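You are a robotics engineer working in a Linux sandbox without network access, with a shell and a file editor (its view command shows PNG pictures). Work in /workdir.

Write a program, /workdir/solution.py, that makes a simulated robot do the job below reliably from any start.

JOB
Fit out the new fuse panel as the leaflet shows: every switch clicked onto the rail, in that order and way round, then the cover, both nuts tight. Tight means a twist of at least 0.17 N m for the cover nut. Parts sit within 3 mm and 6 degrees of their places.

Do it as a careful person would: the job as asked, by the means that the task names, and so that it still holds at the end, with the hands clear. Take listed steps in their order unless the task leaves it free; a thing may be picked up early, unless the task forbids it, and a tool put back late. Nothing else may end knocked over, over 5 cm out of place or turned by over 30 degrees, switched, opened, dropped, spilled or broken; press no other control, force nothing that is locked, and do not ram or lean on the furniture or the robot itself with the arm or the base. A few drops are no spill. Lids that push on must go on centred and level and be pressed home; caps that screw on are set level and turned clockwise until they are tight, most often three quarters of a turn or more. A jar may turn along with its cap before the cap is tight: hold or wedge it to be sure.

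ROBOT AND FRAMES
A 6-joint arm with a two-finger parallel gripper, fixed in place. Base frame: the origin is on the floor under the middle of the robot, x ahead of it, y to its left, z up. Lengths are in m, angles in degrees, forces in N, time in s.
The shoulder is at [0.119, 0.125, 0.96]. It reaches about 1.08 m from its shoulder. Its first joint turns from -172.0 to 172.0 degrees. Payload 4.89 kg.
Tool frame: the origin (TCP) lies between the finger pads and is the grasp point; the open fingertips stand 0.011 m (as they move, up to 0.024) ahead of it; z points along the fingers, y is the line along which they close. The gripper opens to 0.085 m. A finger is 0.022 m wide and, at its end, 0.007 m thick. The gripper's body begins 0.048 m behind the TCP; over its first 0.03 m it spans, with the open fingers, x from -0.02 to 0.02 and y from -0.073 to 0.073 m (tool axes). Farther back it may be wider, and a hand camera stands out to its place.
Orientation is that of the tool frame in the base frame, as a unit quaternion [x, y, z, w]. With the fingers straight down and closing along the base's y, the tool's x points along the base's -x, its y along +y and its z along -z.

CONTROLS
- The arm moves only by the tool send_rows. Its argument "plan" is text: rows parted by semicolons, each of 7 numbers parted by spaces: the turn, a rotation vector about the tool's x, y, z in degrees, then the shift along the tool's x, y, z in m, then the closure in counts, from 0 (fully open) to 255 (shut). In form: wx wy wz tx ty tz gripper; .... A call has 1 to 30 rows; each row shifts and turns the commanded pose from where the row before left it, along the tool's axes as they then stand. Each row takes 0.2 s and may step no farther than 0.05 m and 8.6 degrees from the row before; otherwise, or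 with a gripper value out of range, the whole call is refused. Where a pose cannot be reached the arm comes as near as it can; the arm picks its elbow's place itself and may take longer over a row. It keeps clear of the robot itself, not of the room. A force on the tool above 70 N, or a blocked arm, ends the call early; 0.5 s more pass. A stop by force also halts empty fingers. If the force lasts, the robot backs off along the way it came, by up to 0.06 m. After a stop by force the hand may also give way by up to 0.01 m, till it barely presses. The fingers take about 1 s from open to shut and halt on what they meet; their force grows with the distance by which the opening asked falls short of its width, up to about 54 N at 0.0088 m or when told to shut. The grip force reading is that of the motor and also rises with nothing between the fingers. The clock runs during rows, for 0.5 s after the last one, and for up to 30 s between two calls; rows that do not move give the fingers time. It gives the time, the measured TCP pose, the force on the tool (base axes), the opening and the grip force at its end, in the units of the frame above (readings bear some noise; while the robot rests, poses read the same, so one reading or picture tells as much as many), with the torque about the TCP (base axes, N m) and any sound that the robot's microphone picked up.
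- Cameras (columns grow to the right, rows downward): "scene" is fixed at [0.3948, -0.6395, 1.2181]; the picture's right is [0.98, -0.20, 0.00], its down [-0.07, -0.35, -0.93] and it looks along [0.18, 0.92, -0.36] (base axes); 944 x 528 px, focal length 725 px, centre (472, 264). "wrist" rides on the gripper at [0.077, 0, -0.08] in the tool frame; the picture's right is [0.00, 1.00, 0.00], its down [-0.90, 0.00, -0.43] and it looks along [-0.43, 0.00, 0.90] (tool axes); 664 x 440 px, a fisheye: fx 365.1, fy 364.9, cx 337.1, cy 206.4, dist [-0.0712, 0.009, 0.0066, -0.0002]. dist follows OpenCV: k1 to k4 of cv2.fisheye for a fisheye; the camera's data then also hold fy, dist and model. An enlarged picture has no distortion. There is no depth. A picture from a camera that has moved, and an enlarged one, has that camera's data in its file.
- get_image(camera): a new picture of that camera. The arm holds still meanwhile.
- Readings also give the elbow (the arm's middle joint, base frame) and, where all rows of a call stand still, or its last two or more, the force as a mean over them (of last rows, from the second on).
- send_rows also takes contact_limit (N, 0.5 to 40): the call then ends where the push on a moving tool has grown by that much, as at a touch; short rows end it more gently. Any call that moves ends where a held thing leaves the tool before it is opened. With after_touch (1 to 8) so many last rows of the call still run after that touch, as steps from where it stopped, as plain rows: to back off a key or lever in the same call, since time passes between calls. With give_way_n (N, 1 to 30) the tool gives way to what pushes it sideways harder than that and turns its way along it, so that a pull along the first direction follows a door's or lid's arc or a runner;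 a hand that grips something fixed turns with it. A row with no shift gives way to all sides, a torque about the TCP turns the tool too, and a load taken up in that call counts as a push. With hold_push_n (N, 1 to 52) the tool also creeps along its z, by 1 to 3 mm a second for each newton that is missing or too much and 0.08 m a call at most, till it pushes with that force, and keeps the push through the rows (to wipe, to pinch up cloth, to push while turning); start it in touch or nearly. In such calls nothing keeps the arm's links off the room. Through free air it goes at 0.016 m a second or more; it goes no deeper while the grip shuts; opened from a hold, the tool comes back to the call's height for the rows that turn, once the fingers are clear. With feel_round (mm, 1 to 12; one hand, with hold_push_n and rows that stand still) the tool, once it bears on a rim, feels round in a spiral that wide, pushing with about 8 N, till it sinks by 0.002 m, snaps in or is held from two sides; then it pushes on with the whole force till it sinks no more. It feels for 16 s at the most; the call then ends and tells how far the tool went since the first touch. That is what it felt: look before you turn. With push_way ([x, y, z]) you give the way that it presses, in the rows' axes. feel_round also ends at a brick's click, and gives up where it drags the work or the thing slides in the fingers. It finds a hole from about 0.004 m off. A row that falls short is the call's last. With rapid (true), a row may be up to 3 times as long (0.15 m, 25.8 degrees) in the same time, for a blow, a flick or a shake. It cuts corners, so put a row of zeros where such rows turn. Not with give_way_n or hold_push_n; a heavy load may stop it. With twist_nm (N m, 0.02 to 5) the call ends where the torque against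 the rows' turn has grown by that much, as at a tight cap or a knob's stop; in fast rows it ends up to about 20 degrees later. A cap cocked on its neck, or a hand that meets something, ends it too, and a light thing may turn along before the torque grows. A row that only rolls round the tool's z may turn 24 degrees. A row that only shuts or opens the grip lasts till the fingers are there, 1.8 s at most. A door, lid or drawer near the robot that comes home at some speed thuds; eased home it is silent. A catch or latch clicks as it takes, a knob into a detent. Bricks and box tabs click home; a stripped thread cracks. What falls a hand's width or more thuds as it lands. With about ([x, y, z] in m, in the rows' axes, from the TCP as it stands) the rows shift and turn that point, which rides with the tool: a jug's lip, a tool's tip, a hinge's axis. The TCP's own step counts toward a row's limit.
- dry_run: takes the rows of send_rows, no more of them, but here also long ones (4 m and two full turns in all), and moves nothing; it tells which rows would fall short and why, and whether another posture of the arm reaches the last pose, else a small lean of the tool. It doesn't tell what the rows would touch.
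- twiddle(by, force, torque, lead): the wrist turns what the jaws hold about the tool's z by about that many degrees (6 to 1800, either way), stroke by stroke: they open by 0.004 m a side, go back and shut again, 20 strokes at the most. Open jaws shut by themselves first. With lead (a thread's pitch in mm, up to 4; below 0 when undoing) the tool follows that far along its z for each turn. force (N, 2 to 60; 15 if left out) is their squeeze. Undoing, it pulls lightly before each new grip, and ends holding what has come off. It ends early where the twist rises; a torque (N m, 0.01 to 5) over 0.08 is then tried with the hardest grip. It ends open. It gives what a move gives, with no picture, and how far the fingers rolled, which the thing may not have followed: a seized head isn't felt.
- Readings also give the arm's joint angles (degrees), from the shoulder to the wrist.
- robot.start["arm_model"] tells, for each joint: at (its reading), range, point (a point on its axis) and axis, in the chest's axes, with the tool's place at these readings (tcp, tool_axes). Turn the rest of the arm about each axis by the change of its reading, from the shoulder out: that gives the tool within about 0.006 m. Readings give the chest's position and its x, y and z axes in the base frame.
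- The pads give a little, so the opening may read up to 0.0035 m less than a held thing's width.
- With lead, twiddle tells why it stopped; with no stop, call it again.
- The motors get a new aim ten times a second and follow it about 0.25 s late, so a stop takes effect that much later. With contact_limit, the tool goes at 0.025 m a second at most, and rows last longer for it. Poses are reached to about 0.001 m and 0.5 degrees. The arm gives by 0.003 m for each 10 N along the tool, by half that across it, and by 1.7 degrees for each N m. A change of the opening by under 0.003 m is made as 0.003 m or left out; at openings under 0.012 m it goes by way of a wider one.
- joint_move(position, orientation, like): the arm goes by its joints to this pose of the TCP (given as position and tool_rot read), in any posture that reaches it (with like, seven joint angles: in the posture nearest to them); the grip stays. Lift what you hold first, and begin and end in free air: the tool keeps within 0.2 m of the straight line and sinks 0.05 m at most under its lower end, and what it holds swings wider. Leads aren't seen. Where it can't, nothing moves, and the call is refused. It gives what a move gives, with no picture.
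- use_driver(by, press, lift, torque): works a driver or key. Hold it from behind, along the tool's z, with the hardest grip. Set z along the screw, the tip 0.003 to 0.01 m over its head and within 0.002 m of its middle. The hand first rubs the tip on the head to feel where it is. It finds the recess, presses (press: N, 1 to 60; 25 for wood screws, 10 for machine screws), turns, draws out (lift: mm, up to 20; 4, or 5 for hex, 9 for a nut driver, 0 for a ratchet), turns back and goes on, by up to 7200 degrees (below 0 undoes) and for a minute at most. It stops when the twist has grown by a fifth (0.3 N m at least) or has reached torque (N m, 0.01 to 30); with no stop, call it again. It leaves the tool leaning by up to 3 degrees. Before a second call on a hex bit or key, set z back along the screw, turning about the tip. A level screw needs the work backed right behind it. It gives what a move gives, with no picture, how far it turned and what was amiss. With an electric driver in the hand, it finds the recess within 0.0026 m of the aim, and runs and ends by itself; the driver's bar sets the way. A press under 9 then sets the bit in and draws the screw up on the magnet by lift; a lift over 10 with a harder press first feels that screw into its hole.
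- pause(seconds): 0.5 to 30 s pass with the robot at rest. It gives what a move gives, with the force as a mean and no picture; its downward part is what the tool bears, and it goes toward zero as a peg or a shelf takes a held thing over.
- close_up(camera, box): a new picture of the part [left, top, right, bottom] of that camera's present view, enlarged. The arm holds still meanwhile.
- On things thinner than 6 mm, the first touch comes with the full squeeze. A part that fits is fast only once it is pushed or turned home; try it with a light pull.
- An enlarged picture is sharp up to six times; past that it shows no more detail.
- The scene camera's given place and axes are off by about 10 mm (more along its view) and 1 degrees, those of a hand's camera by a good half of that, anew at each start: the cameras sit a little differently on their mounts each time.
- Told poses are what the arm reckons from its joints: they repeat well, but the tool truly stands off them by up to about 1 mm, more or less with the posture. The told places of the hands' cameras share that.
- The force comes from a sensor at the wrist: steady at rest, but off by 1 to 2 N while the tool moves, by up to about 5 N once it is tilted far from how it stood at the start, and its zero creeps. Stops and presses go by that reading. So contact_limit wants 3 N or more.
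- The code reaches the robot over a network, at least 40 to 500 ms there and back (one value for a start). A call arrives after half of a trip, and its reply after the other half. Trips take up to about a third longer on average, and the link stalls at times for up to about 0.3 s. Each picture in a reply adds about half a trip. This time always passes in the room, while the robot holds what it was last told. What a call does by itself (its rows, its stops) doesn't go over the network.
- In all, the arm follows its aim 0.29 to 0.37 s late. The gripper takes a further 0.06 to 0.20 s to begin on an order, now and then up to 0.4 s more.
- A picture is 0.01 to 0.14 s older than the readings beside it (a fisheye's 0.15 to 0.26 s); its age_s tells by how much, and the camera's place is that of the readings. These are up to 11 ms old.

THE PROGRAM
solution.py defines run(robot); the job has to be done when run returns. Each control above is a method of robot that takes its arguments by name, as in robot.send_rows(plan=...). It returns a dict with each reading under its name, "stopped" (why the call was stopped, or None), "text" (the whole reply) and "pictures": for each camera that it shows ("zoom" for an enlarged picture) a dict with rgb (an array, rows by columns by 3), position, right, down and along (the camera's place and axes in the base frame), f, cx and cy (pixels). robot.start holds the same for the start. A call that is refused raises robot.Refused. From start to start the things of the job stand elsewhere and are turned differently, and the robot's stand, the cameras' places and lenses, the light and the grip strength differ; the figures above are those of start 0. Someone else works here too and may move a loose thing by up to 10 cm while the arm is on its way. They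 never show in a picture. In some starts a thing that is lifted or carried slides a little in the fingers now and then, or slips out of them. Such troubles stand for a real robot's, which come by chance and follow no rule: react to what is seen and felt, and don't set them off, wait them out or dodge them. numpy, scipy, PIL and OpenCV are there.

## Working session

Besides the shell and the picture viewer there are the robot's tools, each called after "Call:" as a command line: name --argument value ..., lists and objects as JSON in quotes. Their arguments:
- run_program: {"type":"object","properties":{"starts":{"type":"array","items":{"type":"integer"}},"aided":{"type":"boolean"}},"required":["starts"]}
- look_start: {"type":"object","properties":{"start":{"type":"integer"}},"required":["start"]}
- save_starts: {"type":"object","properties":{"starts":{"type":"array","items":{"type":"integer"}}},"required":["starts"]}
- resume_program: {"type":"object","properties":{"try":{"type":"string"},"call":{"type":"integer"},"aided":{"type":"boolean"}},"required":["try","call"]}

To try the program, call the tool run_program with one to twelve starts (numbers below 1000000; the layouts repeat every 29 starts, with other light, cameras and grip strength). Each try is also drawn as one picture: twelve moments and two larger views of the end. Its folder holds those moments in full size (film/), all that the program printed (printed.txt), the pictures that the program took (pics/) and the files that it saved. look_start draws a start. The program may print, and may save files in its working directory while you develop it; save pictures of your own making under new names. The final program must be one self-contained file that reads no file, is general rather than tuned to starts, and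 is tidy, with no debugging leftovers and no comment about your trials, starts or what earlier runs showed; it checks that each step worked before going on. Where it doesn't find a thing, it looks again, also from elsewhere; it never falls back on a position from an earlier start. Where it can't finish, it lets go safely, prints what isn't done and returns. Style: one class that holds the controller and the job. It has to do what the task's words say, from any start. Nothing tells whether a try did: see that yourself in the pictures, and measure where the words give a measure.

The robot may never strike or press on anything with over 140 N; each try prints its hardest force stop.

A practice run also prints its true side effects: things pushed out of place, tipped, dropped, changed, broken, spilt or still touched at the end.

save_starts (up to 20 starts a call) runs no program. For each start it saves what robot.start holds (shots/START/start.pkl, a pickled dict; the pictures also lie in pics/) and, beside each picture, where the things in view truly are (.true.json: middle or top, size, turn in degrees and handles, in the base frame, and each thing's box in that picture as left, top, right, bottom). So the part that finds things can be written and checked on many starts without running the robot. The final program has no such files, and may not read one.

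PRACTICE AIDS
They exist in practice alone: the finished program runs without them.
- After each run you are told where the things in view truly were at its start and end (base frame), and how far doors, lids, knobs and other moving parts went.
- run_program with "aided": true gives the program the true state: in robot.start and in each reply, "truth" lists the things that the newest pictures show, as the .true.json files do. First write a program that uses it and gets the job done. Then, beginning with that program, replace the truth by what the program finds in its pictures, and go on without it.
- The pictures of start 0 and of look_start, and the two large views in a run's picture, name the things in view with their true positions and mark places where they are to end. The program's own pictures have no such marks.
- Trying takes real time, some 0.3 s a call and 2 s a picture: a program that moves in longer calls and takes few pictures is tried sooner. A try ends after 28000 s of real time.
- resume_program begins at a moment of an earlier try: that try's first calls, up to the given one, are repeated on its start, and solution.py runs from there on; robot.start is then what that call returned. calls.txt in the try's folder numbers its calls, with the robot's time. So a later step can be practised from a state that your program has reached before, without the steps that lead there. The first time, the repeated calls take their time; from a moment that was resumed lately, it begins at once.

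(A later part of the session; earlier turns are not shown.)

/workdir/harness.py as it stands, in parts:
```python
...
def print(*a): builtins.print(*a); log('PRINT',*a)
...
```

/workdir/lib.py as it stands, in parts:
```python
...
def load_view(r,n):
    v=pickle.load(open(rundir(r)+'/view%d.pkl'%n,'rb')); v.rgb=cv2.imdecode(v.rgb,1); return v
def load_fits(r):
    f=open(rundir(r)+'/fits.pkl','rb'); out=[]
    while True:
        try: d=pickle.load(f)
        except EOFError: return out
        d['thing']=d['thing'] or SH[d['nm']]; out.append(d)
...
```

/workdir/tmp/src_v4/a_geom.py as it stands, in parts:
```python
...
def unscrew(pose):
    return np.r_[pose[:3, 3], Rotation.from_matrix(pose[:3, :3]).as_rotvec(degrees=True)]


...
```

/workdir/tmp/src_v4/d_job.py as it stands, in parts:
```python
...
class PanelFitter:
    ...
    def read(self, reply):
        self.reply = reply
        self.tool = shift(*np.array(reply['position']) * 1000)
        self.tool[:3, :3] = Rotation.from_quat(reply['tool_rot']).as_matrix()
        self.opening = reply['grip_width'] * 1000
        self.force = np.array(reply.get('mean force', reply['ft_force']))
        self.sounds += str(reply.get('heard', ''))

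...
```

```bash
cd /workdir; cat lib.py | head -30; cat > tmp/t_held2.py <<'E'
import sys,glob
exec(open('/workdir/lib.py').read())
for d in sorted(glob.glob('/workdir/runs/*')):
    n=int(d.split('/')[-1].split('_')[0])
    if not 32<=n<=42 or not glob.glob(d+'/fits.pkl'): continue
    r='%d_%s'%(n,d.split('start')[1]); F=[f for f in load_fits(r) if f['by']=='measure_held']
    for a,b in zip(F,F[1:]):
        if a['n']==b['n'] and a['slack'][0]<1 and b['slack'][0]>1 and (b['r'][1]>a['r'][1]+0.08 or a['r'][1]<0.5):
            v=load_view(r,a['n']); sl=list(b['slack']); sl[4]=2
            m=fit(a['thing'],a['pose'],[v],sl,*a['a']); fr=a['a'][1]
            mv=lambda p:unscrew(inv(fr)@p@inv(a['pose'])@fr)[[0,2,4]].round(1)
            print(r,a['n'],a['nm'],'near %.2f mid %.2f far %.2f'%(a['r'][1],m[1],b['r'][1]),mv(m[0]),mv(b['r'][0]))
E
python3 tmp/t_held2.py
```

```text
import glob,pickle,time,json
for _f in sorted(glob.glob('/workdir/src/[a-d]_*.py')): exec(compile(open(_f).read(),_f,'exec'))
np.set_printoptions(precision=2,suppress=True,linewidth=170)
def grow(b,m):
    b=b.copy(); b[:,:3,:3]*=1+m/norm(b[:,:3,:3],axis=1,keepdims=True); return b
def dataset(run):
    vs,truth=pickle.load(open(run+'/data.pkl','rb')); out=[]
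    for d in vs:
        v=make_view(d['pic'],d['tool']@grow(hand_blocks(d['opening'])[:-1],4)); v.tag=d['tag']; out.append(v)
    return out,truth
def draw(view,items,scale=1,others=np.zeros((0,4,4))):
    im=cv2.resize(view.rgb[:,:,::-1].astype('u1'),None,fx=scale,fy=scale,interpolation=cv2.INTER_CUBIC)
    for th,T,*c in items:
        X=place(T,th.points); ok=in_sight(view,X,np.concatenate([T@th.blocks,others]))
        for u in project(view,X[ok]): cv2.circle(im,tuple(int(x) for x in ((u+.5)*scale-.5)*16),12,c[0] if c else (0,0,255),-1,cv2.LINE_AA,4)
    return im
def tile(ims,cols,path='/workdir/tmp/a.png',scale=1):
    h=max(i.shape[0] for i in ims);w=max(i.shape[1] for i in ims)
    ims=[np.pad(i,((0,h-i.shape[0]),(0,w-i.shape[1]),(0,0))) for i in ims]
    while len(ims)%cols: ims.append(ims[0]*0)
    m=np.vstack([np.hstack(ims[i:i+cols]) for i in range(0,len(ims),cols)])
    cv2.imwrite(path,cv2.resize(m,None,fx=scale,fy=scale,interpolation=cv2.INTER_AREA))
NONE=np.zeros((0,4,4))
SH={'brk':BREAKER,'dbl':DOUBLE,'nut':NUT,'cov':COVER,'leaf':LEAFLET}
def rundir(r): return glob.glob('/workdir/runs/%03d_start%s'%(int(str(r).split('_')[0]),(str(r).split('_')+['*'])[1]))[0]
def load_view(r,n):
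    v=pickle.load(open(rundir(r)+'/view%d.pkl'%n,'rb')); v.rgb=cv2.imdecode(v.rgb,1); return v
def load_fits(r):
    f=open(rundir(r)+'/fits.pkl','rb'); out=[]
    while True:
32_12 85 dbl near 0.25 mid 0.61 far 0.60 [ 0.4  7.1 -0.7] [-0.2  6.7  0.1]
32_12 109 dbl near 0.59 mid 0.59 far 0.67 [ 0.5  0.7 -0.7] [-1.   2.2  7.5]
32_12 286 brk near 0.50 mid 0.47 far 0.73 [-0.3 -0.4  0.3] [-0.8  1.4 11.1]
32_12 324 brk near 0.23 mid 0.60 far 0.50 [-0.8 11.3  0.6] [0.5 8.8 0.1]
32_12 327 brk near 0.50 mid 0.60 far 0.60 [-1.2  3.3 -0.2] [-1.2  3.3 -0.2]
32_12 489 brk near 0.23 mid 0.58 far 0.56 [ 0.4 10.1 -0.3] [0.  9.8 0.3]
32_14 267 brk near 0.47 mid 0.63 far 0.65 [-0.8  1.5 -3.1] [-0.1  0.3 -4.7]
32_14 312 brk near 0.31 mid 0.55 far 0.53 [-0.   5.2 -0.4] [-0.1  5.8  0.7]
32_15 64 dbl near 0.32 mid 0.64 far 0.60 [-0.1  6.9 -1.1] [-0.5  6.4 -0.4]
32_15 112 dbl near 0.35 mid 0.66 far 0.66 [-1.5  6.7  0.4] [-1.5  6.7  0.4]
32_16 328 brk near 0.47 mid 0.47 far 0.47 [ 0.3  0.7 -0.6] [-0.2  0.1  0.2]
32_17 310 brk near 0.62 mid 0.81 far 0.82 [ 0.2  1.2 -4.3] [ 0.2  1.1 -4.5]
32_17 558 brk near 0.34 mid 0.60 far 0.60 [ 0.1  3.6 -1.5] [ 0.1  3.6 -1.5]
33_12 850 nut near 0.73 mid 0.81 far 0.83 [-0.7 -0.4 -0. ] [-1.  -0.  -0.1]
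35_21 815 brk near 0.41 mid 0.65 far 0.65 [-7.3  9.4  0. ] [-7.3  9.4  0. ]
35_21 833 brk near 0.53 mid 0.57 far 0.68 [ 1.3 -1.3  0.3] [-0.7  2.7 11.6]
35_21 1118 brk near 0.49 mid 0.55 far 0.65 [ 1.5 -1.   0. ] [-0.8  2.8 12.3]
37_27 45 dbl near 0.50 mid 0.60 far 0.60 [-1.4  2.2 -0.6] [-1.4  2.2 -0.6]
37_27 185 brk near 0.54 mid 0.74 far 0.69 [-2.   4.1 -2.8] [-1.5  2.5 -2.8]
37_27 228 brk near 0.29 mid 0.66 far 0.64 [ 0.3  6.8 -1.7] [-0.2  6.4 -0.9]
37_60 215 brk near 0.21 mid 0.49 far 0.35 [-0.1 11.9  0.1] [-6.5  0.  12.5]
37_60 426 brk near 0.56 mid 0.59 far 0.73 [ 1.6 -1.8  0.4] [-1.1  3.4 13.2]
37_60 503 brk near 0.33 mid 0.57 far 0.57 [-0.1  3.9 -0.6] [-0.1  3.8 -0.6]
38_61 129 dbl near 0.45 mid 0.56 far 0.56 [ 0.3  3.6 -0.8] [ 0.3  3.5 -0.8]
38_61 301 brk near 0.49 mid 0.49 far 0.49 [ 0.5  0.7 -0.8] [-0.   0.3  0.2]
38_62 256 brk near 0.23 mid 0.65 far 0.28 [-0.3 13.1  0.2] [-1.  -9.1 12. ]
38_62 259 brk near 0.22 mid 0.66 far 0.33 [-0.8 13.   0.2] [-7.5 -0.6 12.8]
38_62 260 brk near 0.23 mid 0.65 far 0.33 [-0.8 13.   0.2] [-6.2 -2.3 12.2]
38_62 468 brk near 0.32 mid 0.67 far 0.60 [-0.3  5.3 -0.6] [ 1.6  2.6 -1.3]
38_62 471 brk near 0.53 mid 0.67 far 0.66 [-1.3  3.1 -0.4] [-2.2  4.2  3. ]
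38_63 335 brk near 0.54 mid 0.62 far 0.64 [ 0.1  2.9 -1.2] [-0.4  2.6 -0.4]
38_63 383 brk near 0.25 mid 0.62 far 0.62 [ 0.2  6.5 -0.3] [ 0.2  6.5 -0.3]
38_65 109 dbl near 0.22 mid 0.70 far 0.70 [-8.8 10.7 -1.9] [-8.8 10.7 -2. ]
38_65 254 brk near 0.59 mid 0.71 far 0.71 [ 1.2  0.7 -0.9] [ 1.2  0.7 -0.9]
38_65 277 brk near 0.58 mid 0.60 far 0.76 [-0.4  0.2  0. ] [-0.5  1.7 10.3]
38_66 83 dbl near 0.29 mid 0.59 far 0.59 [ 1.   6.6 -0.7] [0.5 6.1 0.1]
38_66 196 brk near 0.21 mid 0.57 far 0.38 [-0.4 14.2  0.4] [-2.2 -5.3 12.1]
38_66 199 brk near 0.23 mid 0.62 far 0.62 [-0.2 14.1  0.4] [-0.2 14.1  0.4]
38_66 260 brk near 0.27 mid 0.62 far 0.60 [ 0.1  7.  -1.1] [-0.6  7.5  1.1]
38_66 360 brk near 0.35 mid 0.60 far 0.59 [-0.   4.6 -1.6] [-0.5  4.1 -0.9]
39_66 260 brk near 0.25 mid 0.64 far 0.66 [ 0.4  6.7 -1.3] [-0.1  6.3 -0.4]
39_66 355 brk near 0.32 mid 0.62 far 0.61 [ 0.6  4.4 -0.8] [ 0.2  3.9 -0.1]
41_69 63 dbl near 0.32 mid 0.63 far 0.63 [ 2.5  2.4 -2.1] [ 2.6  2.3 -2.2]
41_69 278 brk near 0.37 mid 0.66 far 0.67 [ 0.6  5.4 -1.4] [ 0.6  5.3 -1.6]
41_70 375 cov near 0.64 mid 0.72 far 0.73 [ 0.  -1.4 -0.1] [ 0.  -1.4 -0.2]
42_72 168 brk near 0.45 mid 0.71 far 0.66 [ 0.3  5.  -0.8] [ 0.3  4.9 -0.9]
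42_74 131 dbl near 0.32 mid 0.64 far 0.61 [ 7.6 11.9  0.4] [ 7.4 12.3  0.3]
42_74 396 brk near 0.36 mid 0.60 far 0.59 [0.2 4.3 0.1] [0.2 4.2 0.1]
42_75 126 dbl near 0.38 mid 0.67 far 0.67 [0.5 5.1 0.4] [0.5 5.1 0.4]
42_75 225 brk near 0.60 mid 0.56 far 0.75 [-1.6  3.7  1. ] [-0.5  2.1 10.6]
```

```bash
cd /workdir; wc -l src/*.py; cat src/d_job.py
```

```text
  214 src/a_geom.py
  240 src/b_shapes.py
  301 src/c_vision.py
  792 src/d_job.py
 1547 total


# ---------------------------------------------------------------- the controller and the job

TABLE = 740.0                                                # a first guess; the box gives the height
ATTEMPTS = 12
TIGHT = 0.24                                                 # N m; the job asks for at least 0.17
SHY = 0.8                                                    # a switch is aimed so far off its neighbour


class PanelFitter:
    """A step raises RuntimeError when it goes wrong; the job then looks round and tries it again."""

    def __init__(self, robot):
        self.robot = robot
        self.sounds = ''
        self.read(robot.start)
        self.aim, self.closure = self.tool, 0     # what the arm and the fingers were last told
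        self.idle = self.force                    # the force reading in free air
        self.mount = np.eye(4)                    # the wrist camera's error on its mount
        self.table, self.box, self.leaflet = TABLE, None, None
        self.outline = np.zeros((0, 1, 2), np.float32)      # all within it is table
        self.loose, self.fitted = [], []          # parts: shape, pose, kind, misfits of the label
        self.held = self.grip = self.in_hand = None
        self.surveys = 0
        self.in_doubt = False                     # whether the loose parts have to be found anew
        self.falls = []                           # spots where a part may have come down askew
        self.misses = []                          # tool poses of grips that went wrong

    # ------------------------------------------------------------ moving

    def read(self, reply):
        self.reply = reply
        self.tool = shift(*np.array(reply['position']) * 1000)
        self.tool[:3, :3] = Rotation.from_quat(reply['tool_rot']).as_matrix()
        self.opening = reply['grip_width'] * 1000
        self.force = np.array(reply.get('mean force', reply['ft_force']))
        self.sounds += str(reply.get('heard', ''))

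    def send(self, poses, **limits):
        """Runs a row to each pose. Returns whether one of the limits ended the move."""
        for first in range(0, len(poses), 30):
            path = [self.aim] + poses[first:first + 30]
            steps = [unscrew(inv(a) @ b) for a, b in zip(path, path[1:])]
            plan = '; '.join('%.4f %.4f %.4f %.6f %.6f %.6f %d'
                             % (*step[3:], *step[:3] / 1000, self.closure) for step in steps)
            self.read(self.robot.send_rows(plan=plan, **limits))
            stopped = self.reply['stopped'] or ''
            fell_short = 'out of reach' in self.reply['text']
            self.aim = self.tool if stopped or fell_short else path[-1]
            if "row's line" in stopped:
                way = (path[-1] - path[0])[:3, 3]
                left = (path[-1] - self.tool)[:3, 3] @ way / (way @ way + 1e-9)
                self.aim = shift(*-left * way) @ path[-1]
            if self.held and self.opening < self.grip.width - 5:
                row = np.argmin([norm(unscrew(inv(pose) @ self.tool)) for pose in path])
                self.falls.append(place(path[max(row - 1, 0)] @ self.in_hand, self.held.shape.middle))
                kind, self.held = self.held.kind, None
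                raise RuntimeError(f'the {kind} part slipped out of the fingers')
            if 'asked' in stopped or 'it sank' in stopped:
                return True
            if stopped or fell_short:
                raise RuntimeError(stopped or 'the arm fell short')
        return False

    def move(self, goal, step=45.0, **limits):
        poses = glide(self.aim, goal, step)
        if poses is None:
            raise RuntimeError('a straight move is out of reach')
        return self.send(poses + [goal] * (0 if limits else 2), **limits)      # still rows to settle

    def nudge(self, change, step=45.0, **limits):
        """Moves by a change of pose in the base frame."""
        return self.move(change @ self.aim, step, **limits)

    def rise(self, height):
        """Goes straight up by this much, or as far as the arm reaches."""
        for part_way in np.arange(height, 0, -10):
            if glide(self.aim, shift(z=part_way) @ self.aim, 20):
                self.nudge(shift(z=part_way), 20)
                break

    def bring(self, goal):
        """Moves until the measured pose is the goal, which gives way to a push from the side."""
        self.move(goal)
        for tries_left in range(5, 0, -1):
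            push, error = (self.force - self.idle)[:2], unscrew(inv(self.tool) @ goal)
            if norm(push) > 1.5:
                goal = shift(*0.2 * push) @ goal
                self.nudge(shift(*0.2 * push))
            elif tries_left > 2 and max(norm(error[:2]) / 0.35, abs(error[2]) / 0.8, norm(error[3:]) / 0.3) > 1:
                self.move(self.aim @ screw(0.6 * error))          # takes up the play in the joints
            else:
                break

    def mend_aim(self):
        """In free air, draws the aim towards the measured pose; stops and pushes set them apart."""
        drift = unscrew(inv(self.aim) @ self.tool)
        gains = 1 if norm(drift[:3]) > 1.5 else 0.5, 1 if norm(drift[3:]) > 0.6 else 0.2
        self.aim = self.aim @ screw(drift * np.repeat(gains, 3))

    def set_fingers(self, opening):
        self.closure = int(np.clip(round(255 * (1 - opening / WIDEST)), 0, 255))
        self.send([self.aim] * 2)

    def world(self, without=None):
        """All that stands on the table, as blocks."""
        solids = [part.pose @ part.shape.blocks for part in self.loose + self.fitted
                  if part is not without and part is not self.held]
        solids += [pose @ thing.blocks for thing, pose in ((BOX, self.box), (LEAFLET, self.leaflet))
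                   if pose is not None]
        return np.concatenate([NOTHING] + solids)

    def route(self, goal):
        """A clear way to the goal, over all loose parts, as poses for rows; None if there is none."""
        if not posture(goal):
            return None
        world = np.concatenate([self.world(), [block(-2e3, 2e3, -2e3, 2e3, 0, self.table)]])
        load = np.concatenate([hand_blocks(round(self.opening)),
                               self.in_hand @ self.held.shape.blocks if self.held else NOTHING])

        def gap(pose):
            arm = posture(pose)
            return clearance(np.concatenate([pose @ load, arm.links if arm else NOTHING]), world, 20)

        ends = [(end, min(gap(end) - 1, 8)) for end in (self.aim, goal)]
        if ends[1][1] < 1:
            return None

        def margin(pose):
            """The gap to keep: a wide one, but for the way straight up from the ends."""
            return min(18, *(least + 0.2 * norm((pose - end)[:2, 3]) + 12 * norm((pose - end)[:3, :3])
                             for end, least in ends))

        def clear(start, end):
            poses = glide(start, end, 15)
            return poses and all(gap(pose) >= margin(pose) for pose in poses)

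        def raised(pose, height):
            lift = max(self.table + height - lowest(pose @ load), 0)
            inward = (SHOULDER - pose[:3, 3]) * [1, 1, 0]
            tries = [shift(*inward / norm(inward) * pull + [0, 0, lift]) @ pose
                     for pull in (0, 15, 40, 80, 140, -40, -90)]
            return next(filter(posture, tries), pose)

        for bend, height in product((None, 620, 500), (96, 115, 145, 180, 220, 270, 330)):
            stops = [self.aim, raised(self.aim, height), raised(goal, height), goal]
            if bend:
                middle = (stops[1][:3, 3] + stops[2][:3, 3]) / 2 - SHOULDER
                middle[:2] *= bend / norm(middle[:2])
                stops.insert(2, shift(*SHOULDER + middle) @ turn(z=heading(middle)) @ DOWN)
            legs = [leg for leg in zip(stops, stops[1:]) if norm(leg[0] - leg[1]) > 1e-6]
            if all(clear(*leg) for leg in legs):
                return [pose for leg in legs for pose in glide(*leg) + [leg[1]]] + [goal] * 2
        return None

    def travel(self, goal):
        self.mend_aim()
        poses = self.route(goal)
        if poses is None:
            raise RuntimeError('there is no clear way for the arm')
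        self.send(poses)
        self.mend_aim()
        if norm(unscrew(inv(self.aim) @ goal)) > 1.5:
            self.move(goal)
        self.idle = self.force

    # ------------------------------------------------------------ looking

    def picture(self):
        reply = self.robot.close_up(camera='wrist', box=[132, 6, 532, 406])
        self.sounds += str(reply.get('heard', ''))
        hand = grown(hand_blocks(round(self.opening))[:-1], 5 if self.box is None else 0.5)
        view = make_view(reply['pictures']['zoom'], self.tool @ hand)
        view.pose = view.told @ self.mount
        return view

    def look_from(self, poses):
        """A picture from the first of these poses that the arm can get to, in a list."""
        self.mend_aim()
        for route in filter(None, map(self.route, poses)):
            self.send(route)
            return [self.picture()]
        return []

    def survey(self):
        """Pictures of the whole bench from above, each time from other places than the last."""
        self.set_fingers(WIDEST)
        stagger, side = ((0, 150), (11, 190), (-9, 135))[self.surveys % 3]
        self.surveys += 1
        stations = [(540, a) for a in (-12, 14, 40, 66)] + [(810, a) for a in (66, 46, 27, 8, -12)]
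        views = []
        for radius, angle in stations:
            target = place(shift(*SHOULDER[:2], self.table) @ turn(z=angle + stagger), [radius, 0, 0])
            views += self.look_from(viewpoint(target, 490, angle + stagger + side, slant)
                                    for slant in (0, 6, 12, 18))
        return views

    def look_about(self, spot):
        """Close pictures of a spot from all sides."""
        self.set_fingers(WIDEST)
        target = np.r_[spot[:2], self.table + 30]
        views = []
        for side in range(-150, 151, 50):
            views += self.look_from(viewpoint(target, distance, heading(spot) + side, slant)
                                    for distance in (330, 400) for slant in (24, 15, 33, 5))
        return views

    def find_box(self, views):
        """Finds the box, as well as an uncalibrated camera allows."""
        guesses = []
        for view in views:
            scan = view_scan([view], shift(*view.pose[:2, 3], self.table), (1100, 1100), 4)
            guesses += [(*guess, view) for guess in sweep(BOX, UPRIGHT, scan, 1, 180)]
        guesses.sort(key=lambda guess: -guess[0])
        fits = [fit(BOX, pose, [view], [6, 6, 14, 0.7, 0.7, 1.5]) for _, pose, view in guesses[:4]]
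        box, support, count = max(fits, key=lambda found: found[1] * found[2], default=(None, 0, 0))
        if support < 0.55 or count < 400:
            raise RuntimeError('the box was not found')
        self.box = box if box[:2, 1] @ box[:2, 3] > 0 else box @ BOX.twin

    def find_leaflet(self, views):
        box = self.box @ BOX.blocks
        scan = view_scan(views, self.box @ shift(y=220), (1300, 900), 4, box)
        guesses = (pose for _, pose in sweep(LEAFLET, turn(z=-30), scan, 80, 60)
                   if self.has_room(LEAFLET, pose, box, 8))
        fits = [fit(LEAFLET, pose, views, [25, 6, 0, 0, 0, 2], box, pose, 2) for pose in islice(guesses, 12)]
        pose, support, _ = max(fits, key=lambda found: found[1], default=(None, 0, 0))
        if support < 0.6:
            raise RuntimeError('the leaflet was not found')
        self.leaflet = pose

    def calibrate(self, views, slack):
        """Measures the camera's mount, the box's pose and the table's height together."""
        fits = [(view, *fit(BOX, self.box, [view], slack)) for view in views]
        sightings = [(view, pose) for view, pose, support, count in fits
                     if support > 0.55 and count > 400]
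        self.mount, self.box, misfit = mount_and_box(sightings, self.box)
        self.table = self.box[2, 3]
        for view in views:
            view.pose = view.told @ self.mount
        return len(sightings) >= 6 and misfit < 1

    def missing(self, parts=None):
        """The kinds that the job needs and that aren't among these parts, or among all known ones."""
        kinds = list(ORDER) + ['cover', 'nut', 'nut']
        for part in self.fitted + self.loose if parts is None else parts:
            kinds.remove(part.kind)
        return kinds

    def lacks(self, thing):
        return any(shape_of(kind) is thing for kind in self.missing())

    def share_out_kinds(self):
        """Gives the loose parts the kinds still to be fitted, as their labels' colours suit best."""
        kinds = self.missing(self.fitted)
        costs = [[part.misfits.get(kind, 1e3) for kind in kinds] for part in self.loose]
        for i, j in zip(*linear_sum_assignment(costs)):
            self.loose[i].kind = kinds[j]

    def has_room(self, thing, pose, others, overlap):
        """Whether a shape can be at this pose without going into the table or other things."""
        blocks = pose @ thing.blocks
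        return lowest(blocks) > self.table - overlap and clearance(blocks, others) > -overlap

    def adopt(self, guesses, views, least):
        """Adds the missing parts that the views bear out, from guesses of (shape, pose, slack)."""
        known = self.world()
        found = [(thing, *fit(thing, start, views, slack, known, grain=0.5))
                 for thing, pose, slack in guesses for start in (pose, pose @ thing.twin)]
        for thing, pose, support, count in sorted(found, key=lambda hit: -hit[2]):
            others = self.world()
            if (support > least and count > 30 and self.lacks(thing)
                    and self.has_room(thing, pose, others, 2.5)
                    and (thing is not NUT or is_brass(pose, views, others))):
                misfits = label_misfits(thing, pose, views, others)
                self.loose.append(SimpleNamespace(shape=thing, pose=pose, kind=None, misfits=misfits,
                                                  sure=support > 0.6))
                self.share_out_kinds()

    def search_table(self, views):
        """Looks for missing parts that rest flat on the table."""
        small = [(BREAKER, UPRIGHT, 24), (BREAKER, SIDE, 8), (DOUBLE, UPRIGHT, 8), (DOUBLE, SIDE, 8),
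                 (NUT, UPRIGHT, 14), (NUT, SIDE, 6)]
        for cell, rests in ((4, [(COVER, UPRIGHT, 2)]), (2.5, small)):
            known, guesses = self.world(), []
            scan = view_scan(views, self.box, (1450, 900), cell, known)
            for thing, rotation, count in rests:
                span = 360 if rotation is SIDE else 1 if thing is NUT else 180
                slack = [3, 3, 0, 0, 0, min(4, span / 4, 240 / thing.radius)]
                if self.lacks(thing):
< truncated lines 298-489 >
...e if there are none."""
        plans = []
        for cramped, steps, count in ((False, 1, 40), (False, 2, 8), (True, 1, 40), (True, 2, 8), (True, 3, 2)):
            if not plans or (not cramped and max(plan[0] for plan in plans) < -2.5):
                plans += islice(self.moves(part, part.pose, steps, cramped, keep_clear), count)
        return max(plans, key=lambda plan: plan[0])[1:] if plans else None

    def next_move(self, kind):
        """The part to take up next, the grip, and where to set it down (None: it is to be fitted)."""
        wanted = [part for part in self.loose if part.kind == kind]
        askew = sorted((part for part in self.loose if not self.lies_flat(part)),
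                       key=lambda part: -place(part.pose, part.shape.middle)[2])
        for parts in [[part] for part in askew] + [wanted]:
            options = [(merit, part, grip) for part in parts if part.kind == kind
                       for merit, grip in self.rated(part.pose, fitting_grips(kind), self.world(part))]
            if options:
                return *max(options, key=lambda option: option[0])[1:], None
            for part in parts:
                if plan := self.plan_move(part):
                    return part, *plan
        for part in wanted:                       # hemmed in: a neighbour has to go
            room = shift(*part.pose[:3, 3]) @ block(-130, 130, -130, 130, -100, 100)[None]
            for other in self.loose:
                if other is not part and norm((other.pose - part.pose)[:2, 3]) < 130:
                    if plan := self.plan_move(other, room):
                        return other, *plan
        raise RuntimeError(f'no {kind} part is in sight and within reach')

    # ------------------------------------------------------------ handling

    def reach(self, part, grip):
        """Brings the open fingers in line with a part; returns a picture of it."""
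        self.set_fingers(grip.opening)
        self.travel(part.pose @ grip.tool @ shift(z=-APPROACH))
        return self.confirm(part)

    def grasp(self, part, grip):
        tool = part.pose @ grip.tool
        self.move(tool @ shift(z=-32))
        try:
            if self.move(tool, 8, contact_limit=6):
                raise RuntimeError(f'the fingers met something on the way to the {part.kind} part')
            self.confirm(part, 2.5)
            if (abs(inv(self.tool) @ part.pose @ grip.tool)[:3, 3] > (4, 3, 4.5)).any():
                raise RuntimeError(f'the {part.kind} part is not between the fingers')
            self.set_fingers(0)
            if abs(self.opening - grip.width) > 3.5:
                raise RuntimeError(f'the fingers did not close on the {part.kind} part')
        except RuntimeError:
            self.falls.append(part.pose[:3, 3])
            self.let_go(grip.opening)
            raise
        self.held, self.grip, self.in_hand = part, grip, inv(self.tool) @ part.pose
        self.in_hand[1, 3] -= (inv(self.tool) @ part.pose @ grip.tool)[1, 3]    # the fingers centre it
        if self.nudge(shift(z=14), 6, contact_limit=40):
            self.let_go(grip.opening)
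            raise RuntimeError(f'the {part.kind} part is stuck')
        self.nudge(shift(z=26))

    def let_go(self, opening):
        """Opens the fingers and draws them back."""
        self.held = None
        self.set_fingers(opening)
        self.move(self.aim @ shift(z=-APPROACH), 20)

    def set_down(self, pose):
        part = self.held
        self.travel(shift(z=35) @ pose @ inv(self.in_hand))
        for height in (9, 4):
            if self.measure_held(self.picture()):
                self.move(shift(z=height) @ pose @ inv(self.in_hand))
        tool = pose @ inv(self.in_hand)
        room = lowest(tool @ hand_blocks(self.grip.width)) - self.table - 0.6
        self.move(shift(z=-min(room, 6)) @ tool, 1.5, contact_limit=4)
        part.pose = pose
        self.let_go(self.grip.opening)
        self.confirm(part)

    def fetch(self, kind):
        """Takes up a part of this kind in a fitting grip, first setting it upright if need be."""
        if self.in_doubt:
            self.take_stock(self.survey())
        for _ in range(10):
            part, grip, goal = self.next_move(kind)
            self.misses.append(part.pose @ grip.tool)         # stays there if this goes wrong
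            view = self.reach(part, grip)
            if goal is not None or self.inspect(part, view):
                self.grasp(part, grip)
            if goal is not None:
                self.set_down(goal)
            self.misses.pop()
            if self.held:
                return
        raise RuntimeError(f'no {kind} part could be brought into a fitting grip')

    def hover(self, pose_in_box, box):
        """The tool's pose that puts the held part at this pose in the box."""
        return box @ pose_in_box @ inv(self.in_hand)

    def leave_fitted(self, pose):
        """Lets go of the held part, which now belongs to the panel."""
        part = self.held
        part.pose = pose
        self.loose = [other for other in self.loose if other is not part]
        self.fitted.append(part)
        self.let_go(self.opening + 5.5)

    def check_last_fitted(self):
        if not self.in_place(self.fitted[-1]):
            part = self.fitted.pop()
            self.falls.append(part.pose[:3, 3])
            raise RuntimeError(f'the {part.kind} part does not sit in its place')

    def recover(self):
        """Frees the hand after a mishap, and puts down what it still holds."""
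        self.in_doubt = True
        if not self.held and self.closure == 255:
            self.set_fingers(self.opening + 6)
        with suppress(RuntimeError):
            self.rise(40)
        if self.held:
            self.held.pose = self.tool @ self.in_hand
            plan = self.plan_move(self.held)
            if not plan:
                raise RuntimeError(f'there is no place to put the {self.held.kind} part down')
            self.set_down(plan[1])

    # ------------------------------------------------------------ the job

    def get_bearings(self):
        """Finds the box, the leaflet's stand and the parts, and calibrates the camera on the box."""
        self.box = self.leaflet = None
        self.mount, self.table = np.eye(4), TABLE
        self.rise(self.table + 370 - self.aim[2, 3])
        views = self.survey()
        self.find_box(views)
        self.calibrate(views, [12, 12, 12, 1, 1, 1.5])
        self.find_leaflet(views)
        close, middle, yaw = [], place(self.box, BOX.middle), heading(self.box[:3, 0])
        for side, slant in ((180, 0), (180, 35), (135, 15), (90, 30), (45, 15), (0, 35), (-45, 15)):
            close += self.look_from(viewpoint(middle, 300, yaw + side, slant + more) for more in (0, 10, 20))
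        self.calibrate(views + close, [10, 10, 10, 1, 1, 1.5])
        if not self.calibrate(views + close, [2, 2, 2, 0.4, 0.4, 0.4]):
            raise RuntimeError('the pictures of the box do not agree')
        self.take_stock(views)

    def fit_switch(self, index):
        self.fetch(ORDER[index])
        slot, clicks = slot_of(index), self.clicks() + 1
        low = STOP_TOP - SEAT + 4 if index == len(ORDER) - 1 else 10
        self.travel(self.hover(shift(3, 0, LEVER_TOP + 10) @ slot, self.box))
        box = self.sight()
        self.move(self.hover(shift(3, 0, LEVER_TOP + 2) @ slot, box))
        if self.move(self.hover(shift(3, 0, low) @ slot, box), 10, contact_limit=8):
            raise RuntimeError('the switch met something on its way into the box')
        for x, y in ((0, 0), (0, 0), (-0.4, 0.8), (-0.4, -0.8), (0.6, 0), (0, 1.6), (0, -1.6)):
            seat = self.hover(shift(SHY + x, y) @ slot, self.sight())
            self.bring(shift(z=low) @ seat)
            self.nudge(shift(z=-low - 1.5), 2, contact_limit=7)
            if self.tool[2, 3] - seat[2, 3] < 3 and self.press_home(clicks):
                self.leave_fitted(self.box @ slot)
                return self.check_last_fitted()
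            self.nudge(shift(z=seat[2, 3] + low - self.aim[2, 3]))
        raise RuntimeError('the switch did not click onto the rail')

    def clicks(self):
        """The switches heard to snap onto the rail, less those heard to pop off it."""
        return self.sounds.count('snap') - self.sounds.count('pop')

    def press_home(self, clicks):
        """Pushes down harder and harder, and eases off; returns whether it came to so many clicks."""
        rest = self.aim
        while self.clicks() < clicks and self.force[2] < 56 and rest[2, 3] - self.aim[2, 3] < 35:
            self.nudge(shift(*0.08 * self.force[:2], -np.clip((56 - self.force[2]) / 4, 1.5, 5)), 2.5)
        self.move(shift(z=self.tool[2, 3] - rest[2, 3] + 0.5) @ rest, 5)
        return self.clicks() >= clicks

    def secure_switches(self):
        """If a switch was heard to pop off the rail, presses each one home with the shut fingers."""
        if 'pop' not in self.sounds:
            return
        self.set_fingers(0)
        for part in self.fitted[:len(ORDER)]:
            label = part.pose @ shift(0, 5, NOSE_TOP + fingertip(0))
            tool = min((label @ turn(z=yaw) @ DOWN for yaw in (-90, 90)), key=lambda pose: abs(roll_of(pose)))
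            self.travel(shift(z=14) @ tool)
            self.move(shift(z=-2) @ tool, 2, contact_limit=6)
            self.press_home(self.clicks() + 1)
            self.rise(20)
        self.sounds = ''

    def fit_cover(self):
        self.fetch('cover')
        seat = shift(z=RIM)
        high, low = SEAT + LEVER_TOP - RIM + 5, SEAT + NOSE_TOP - RIM + 2.5
        self.travel(self.hover(shift(z=high + 12) @ seat, self.box))
        box = self.sight()
        self.move(self.hover(shift(z=high) @ seat, box))
        for x, y, yaw in ((0, 0, 0), (0, 0, 0), (0.7, 0, 0), (-0.7, 0, 0), (0, 0.7, 0), (0, -0.7, 0),
                          (0, 0, 0.3), (0, 0, -0.3)):
            goal = self.hover(shift(x, y) @ turn(z=yaw) @ seat, self.sight())
            self.bring(shift(z=low) @ goal)
            self.nudge(shift(z=-low - 2), 2, contact_limit=6)
            if self.tool[2, 3] - goal[2, 3] < 2:
                self.leave_fitted(self.box @ seat)
                return self.check_last_fitted()
            self.nudge(shift(z=goal[2, 3] + low - self.aim[2, 3]))
        raise RuntimeError('the cover did not go over the switches and studs')

    def start_nut(self, side):
        """Sets a nut on its stud and gives it most of a turn."""
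        def over_stud(box, yaw, height):
            spot = place(box, [STUD_X * side, 0, STUD_TOP + height])
            return shift(*spot) @ turn(z=yaw) @ DOWN @ shift(*-self.in_hand[:3, 3])

        self.fetch('nut')
        wound = min(range(0, 360, 5),             # the yaw that leaves the last joint most of a turn
                    key=lambda yaw: abs(roll_of(over_stud(self.box, yaw, 0)) + 163))
        self.travel(over_stud(self.box, wound, 25))
        self.move(over_stud(self.sight(), wound, 5))
        for _ in range(3):
            self.bring(over_stud(self.sight(), wound, 4))
            above = self.tool[2, 3]
            self.nudge(shift(z=-15), 1.5, contact_limit=4)
            if above - self.tool[2, 3] < 11:
                self.send([self.aim] * 4, hold_push_n=8, feel_round=3)
            self.send([self.aim] * 4, hold_push_n=5)
            if above - self.tool[2, 3] > 10:
                break
            self.nudge(shift(z=above - self.tool[2, 3] + 3))
            self.mend_aim()
        else:
            raise RuntimeError('the nut did not go onto its stud')
        start = self.aim
        if self.send([start @ turn(z=12 * i) for i in range(1, 27)], hold_push_n=5, twist_nm=0.15):
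            self.move(start)
            raise RuntimeError('the nut binds on its stud')
        self.leave_fitted(shift(*(self.tool @ self.in_hand)[:2, 3], self.table + RIM + 3))

    def tighten_nut(self):
        """Screws the last nut down in short strokes, which keep the fingers off the switch beside it."""
        nut = self.fitted[-1]
        axis = nut.pose @ shift(z=6 + fingertip(24)) @ turn(z=heading(self.box[:3, 0]))
        middle = min((axis @ turn(z=yaw) @ DOWN for yaw in (0, 180)), key=lambda pose: abs(roll_of(pose)))
        self.set_fingers(30)
        self.travel(shift(z=35) @ middle)
        if self.move(middle, 5, contact_limit=6):
            raise RuntimeError('the fingers did not get down to the nut')
        stroke = [middle @ turn(z=angle) @ shift(z=1) for angle in range(-27, 37, 9)]
        seated = tight = False
        for _ in range(45):
            self.move(middle @ turn(z=-36))
            idle = self.reply['moment'][2]
            self.set_fingers(0)
            if seated:
                seated = tight = self.turn_tight(idle)
            else:
                seated = self.send(stroke, twist_nm=TIGHT)
            self.set_fingers(30)
            if tight:
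                break
        self.rise(60)
        if not (tight and self.in_place(nut)):
            raise RuntimeError('the nut is not tight down on the cover')

    def turn_tight(self, idle):
        """Turns on in small steps; returns whether the twist at rest came to be tight."""
        for _ in range(20):
            self.move(self.aim @ turn(z=3))
            if self.reply['moment'][2] - idle > TIGHT:
                return True
        return False

    def attempt(self, name, step):
        """Runs a step until it works; returns whether it did."""
        for attempt in range(ATTEMPTS):
            try:
                if attempt:
                    self.recover()
                step()
                return True
            except (RuntimeError, self.robot.Refused) as trouble:
                print(f'{name}: {trouble}')
        return False

    def withdraw(self):
        """Leaves the hand empty and clear of the work."""
        if self.held:
            self.nudge(shift(z=self.table + 25 - self.aim[2, 3]), 4, contact_limit=4)
            self.let_go(self.grip.opening)
        self.rise(self.table + 260 - self.aim[2, 3])

    def run(self):
        steps = [('finding the box and the parts', self.get_bearings)]
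        steps += [(f'switch {index + 1} ({kind})', partial(self.fit_switch, index))
                  for index, kind in enumerate(ORDER)]
        steps += [('securing the switches', self.secure_switches), ('the cover', self.fit_cover)]
        for name, side in (('left', -1), ('right', 1)):
            steps += [(f'starting the {name} nut', partial(self.start_nut, side)),
                      (f'tightening the {name} nut', self.tighten_nut)]
        while steps and self.attempt(*steps[0]):
            steps.pop(0)
        if steps:
            self.attempt('freeing the hand', self.recover)
        self.attempt('withdrawing', self.withdraw)
        print('Not done: ' + ', '.join(name for name, _ in steps) if steps else 'The panel is fitted out.')


def run(robot):
    PanelFitter(robot).run()
```

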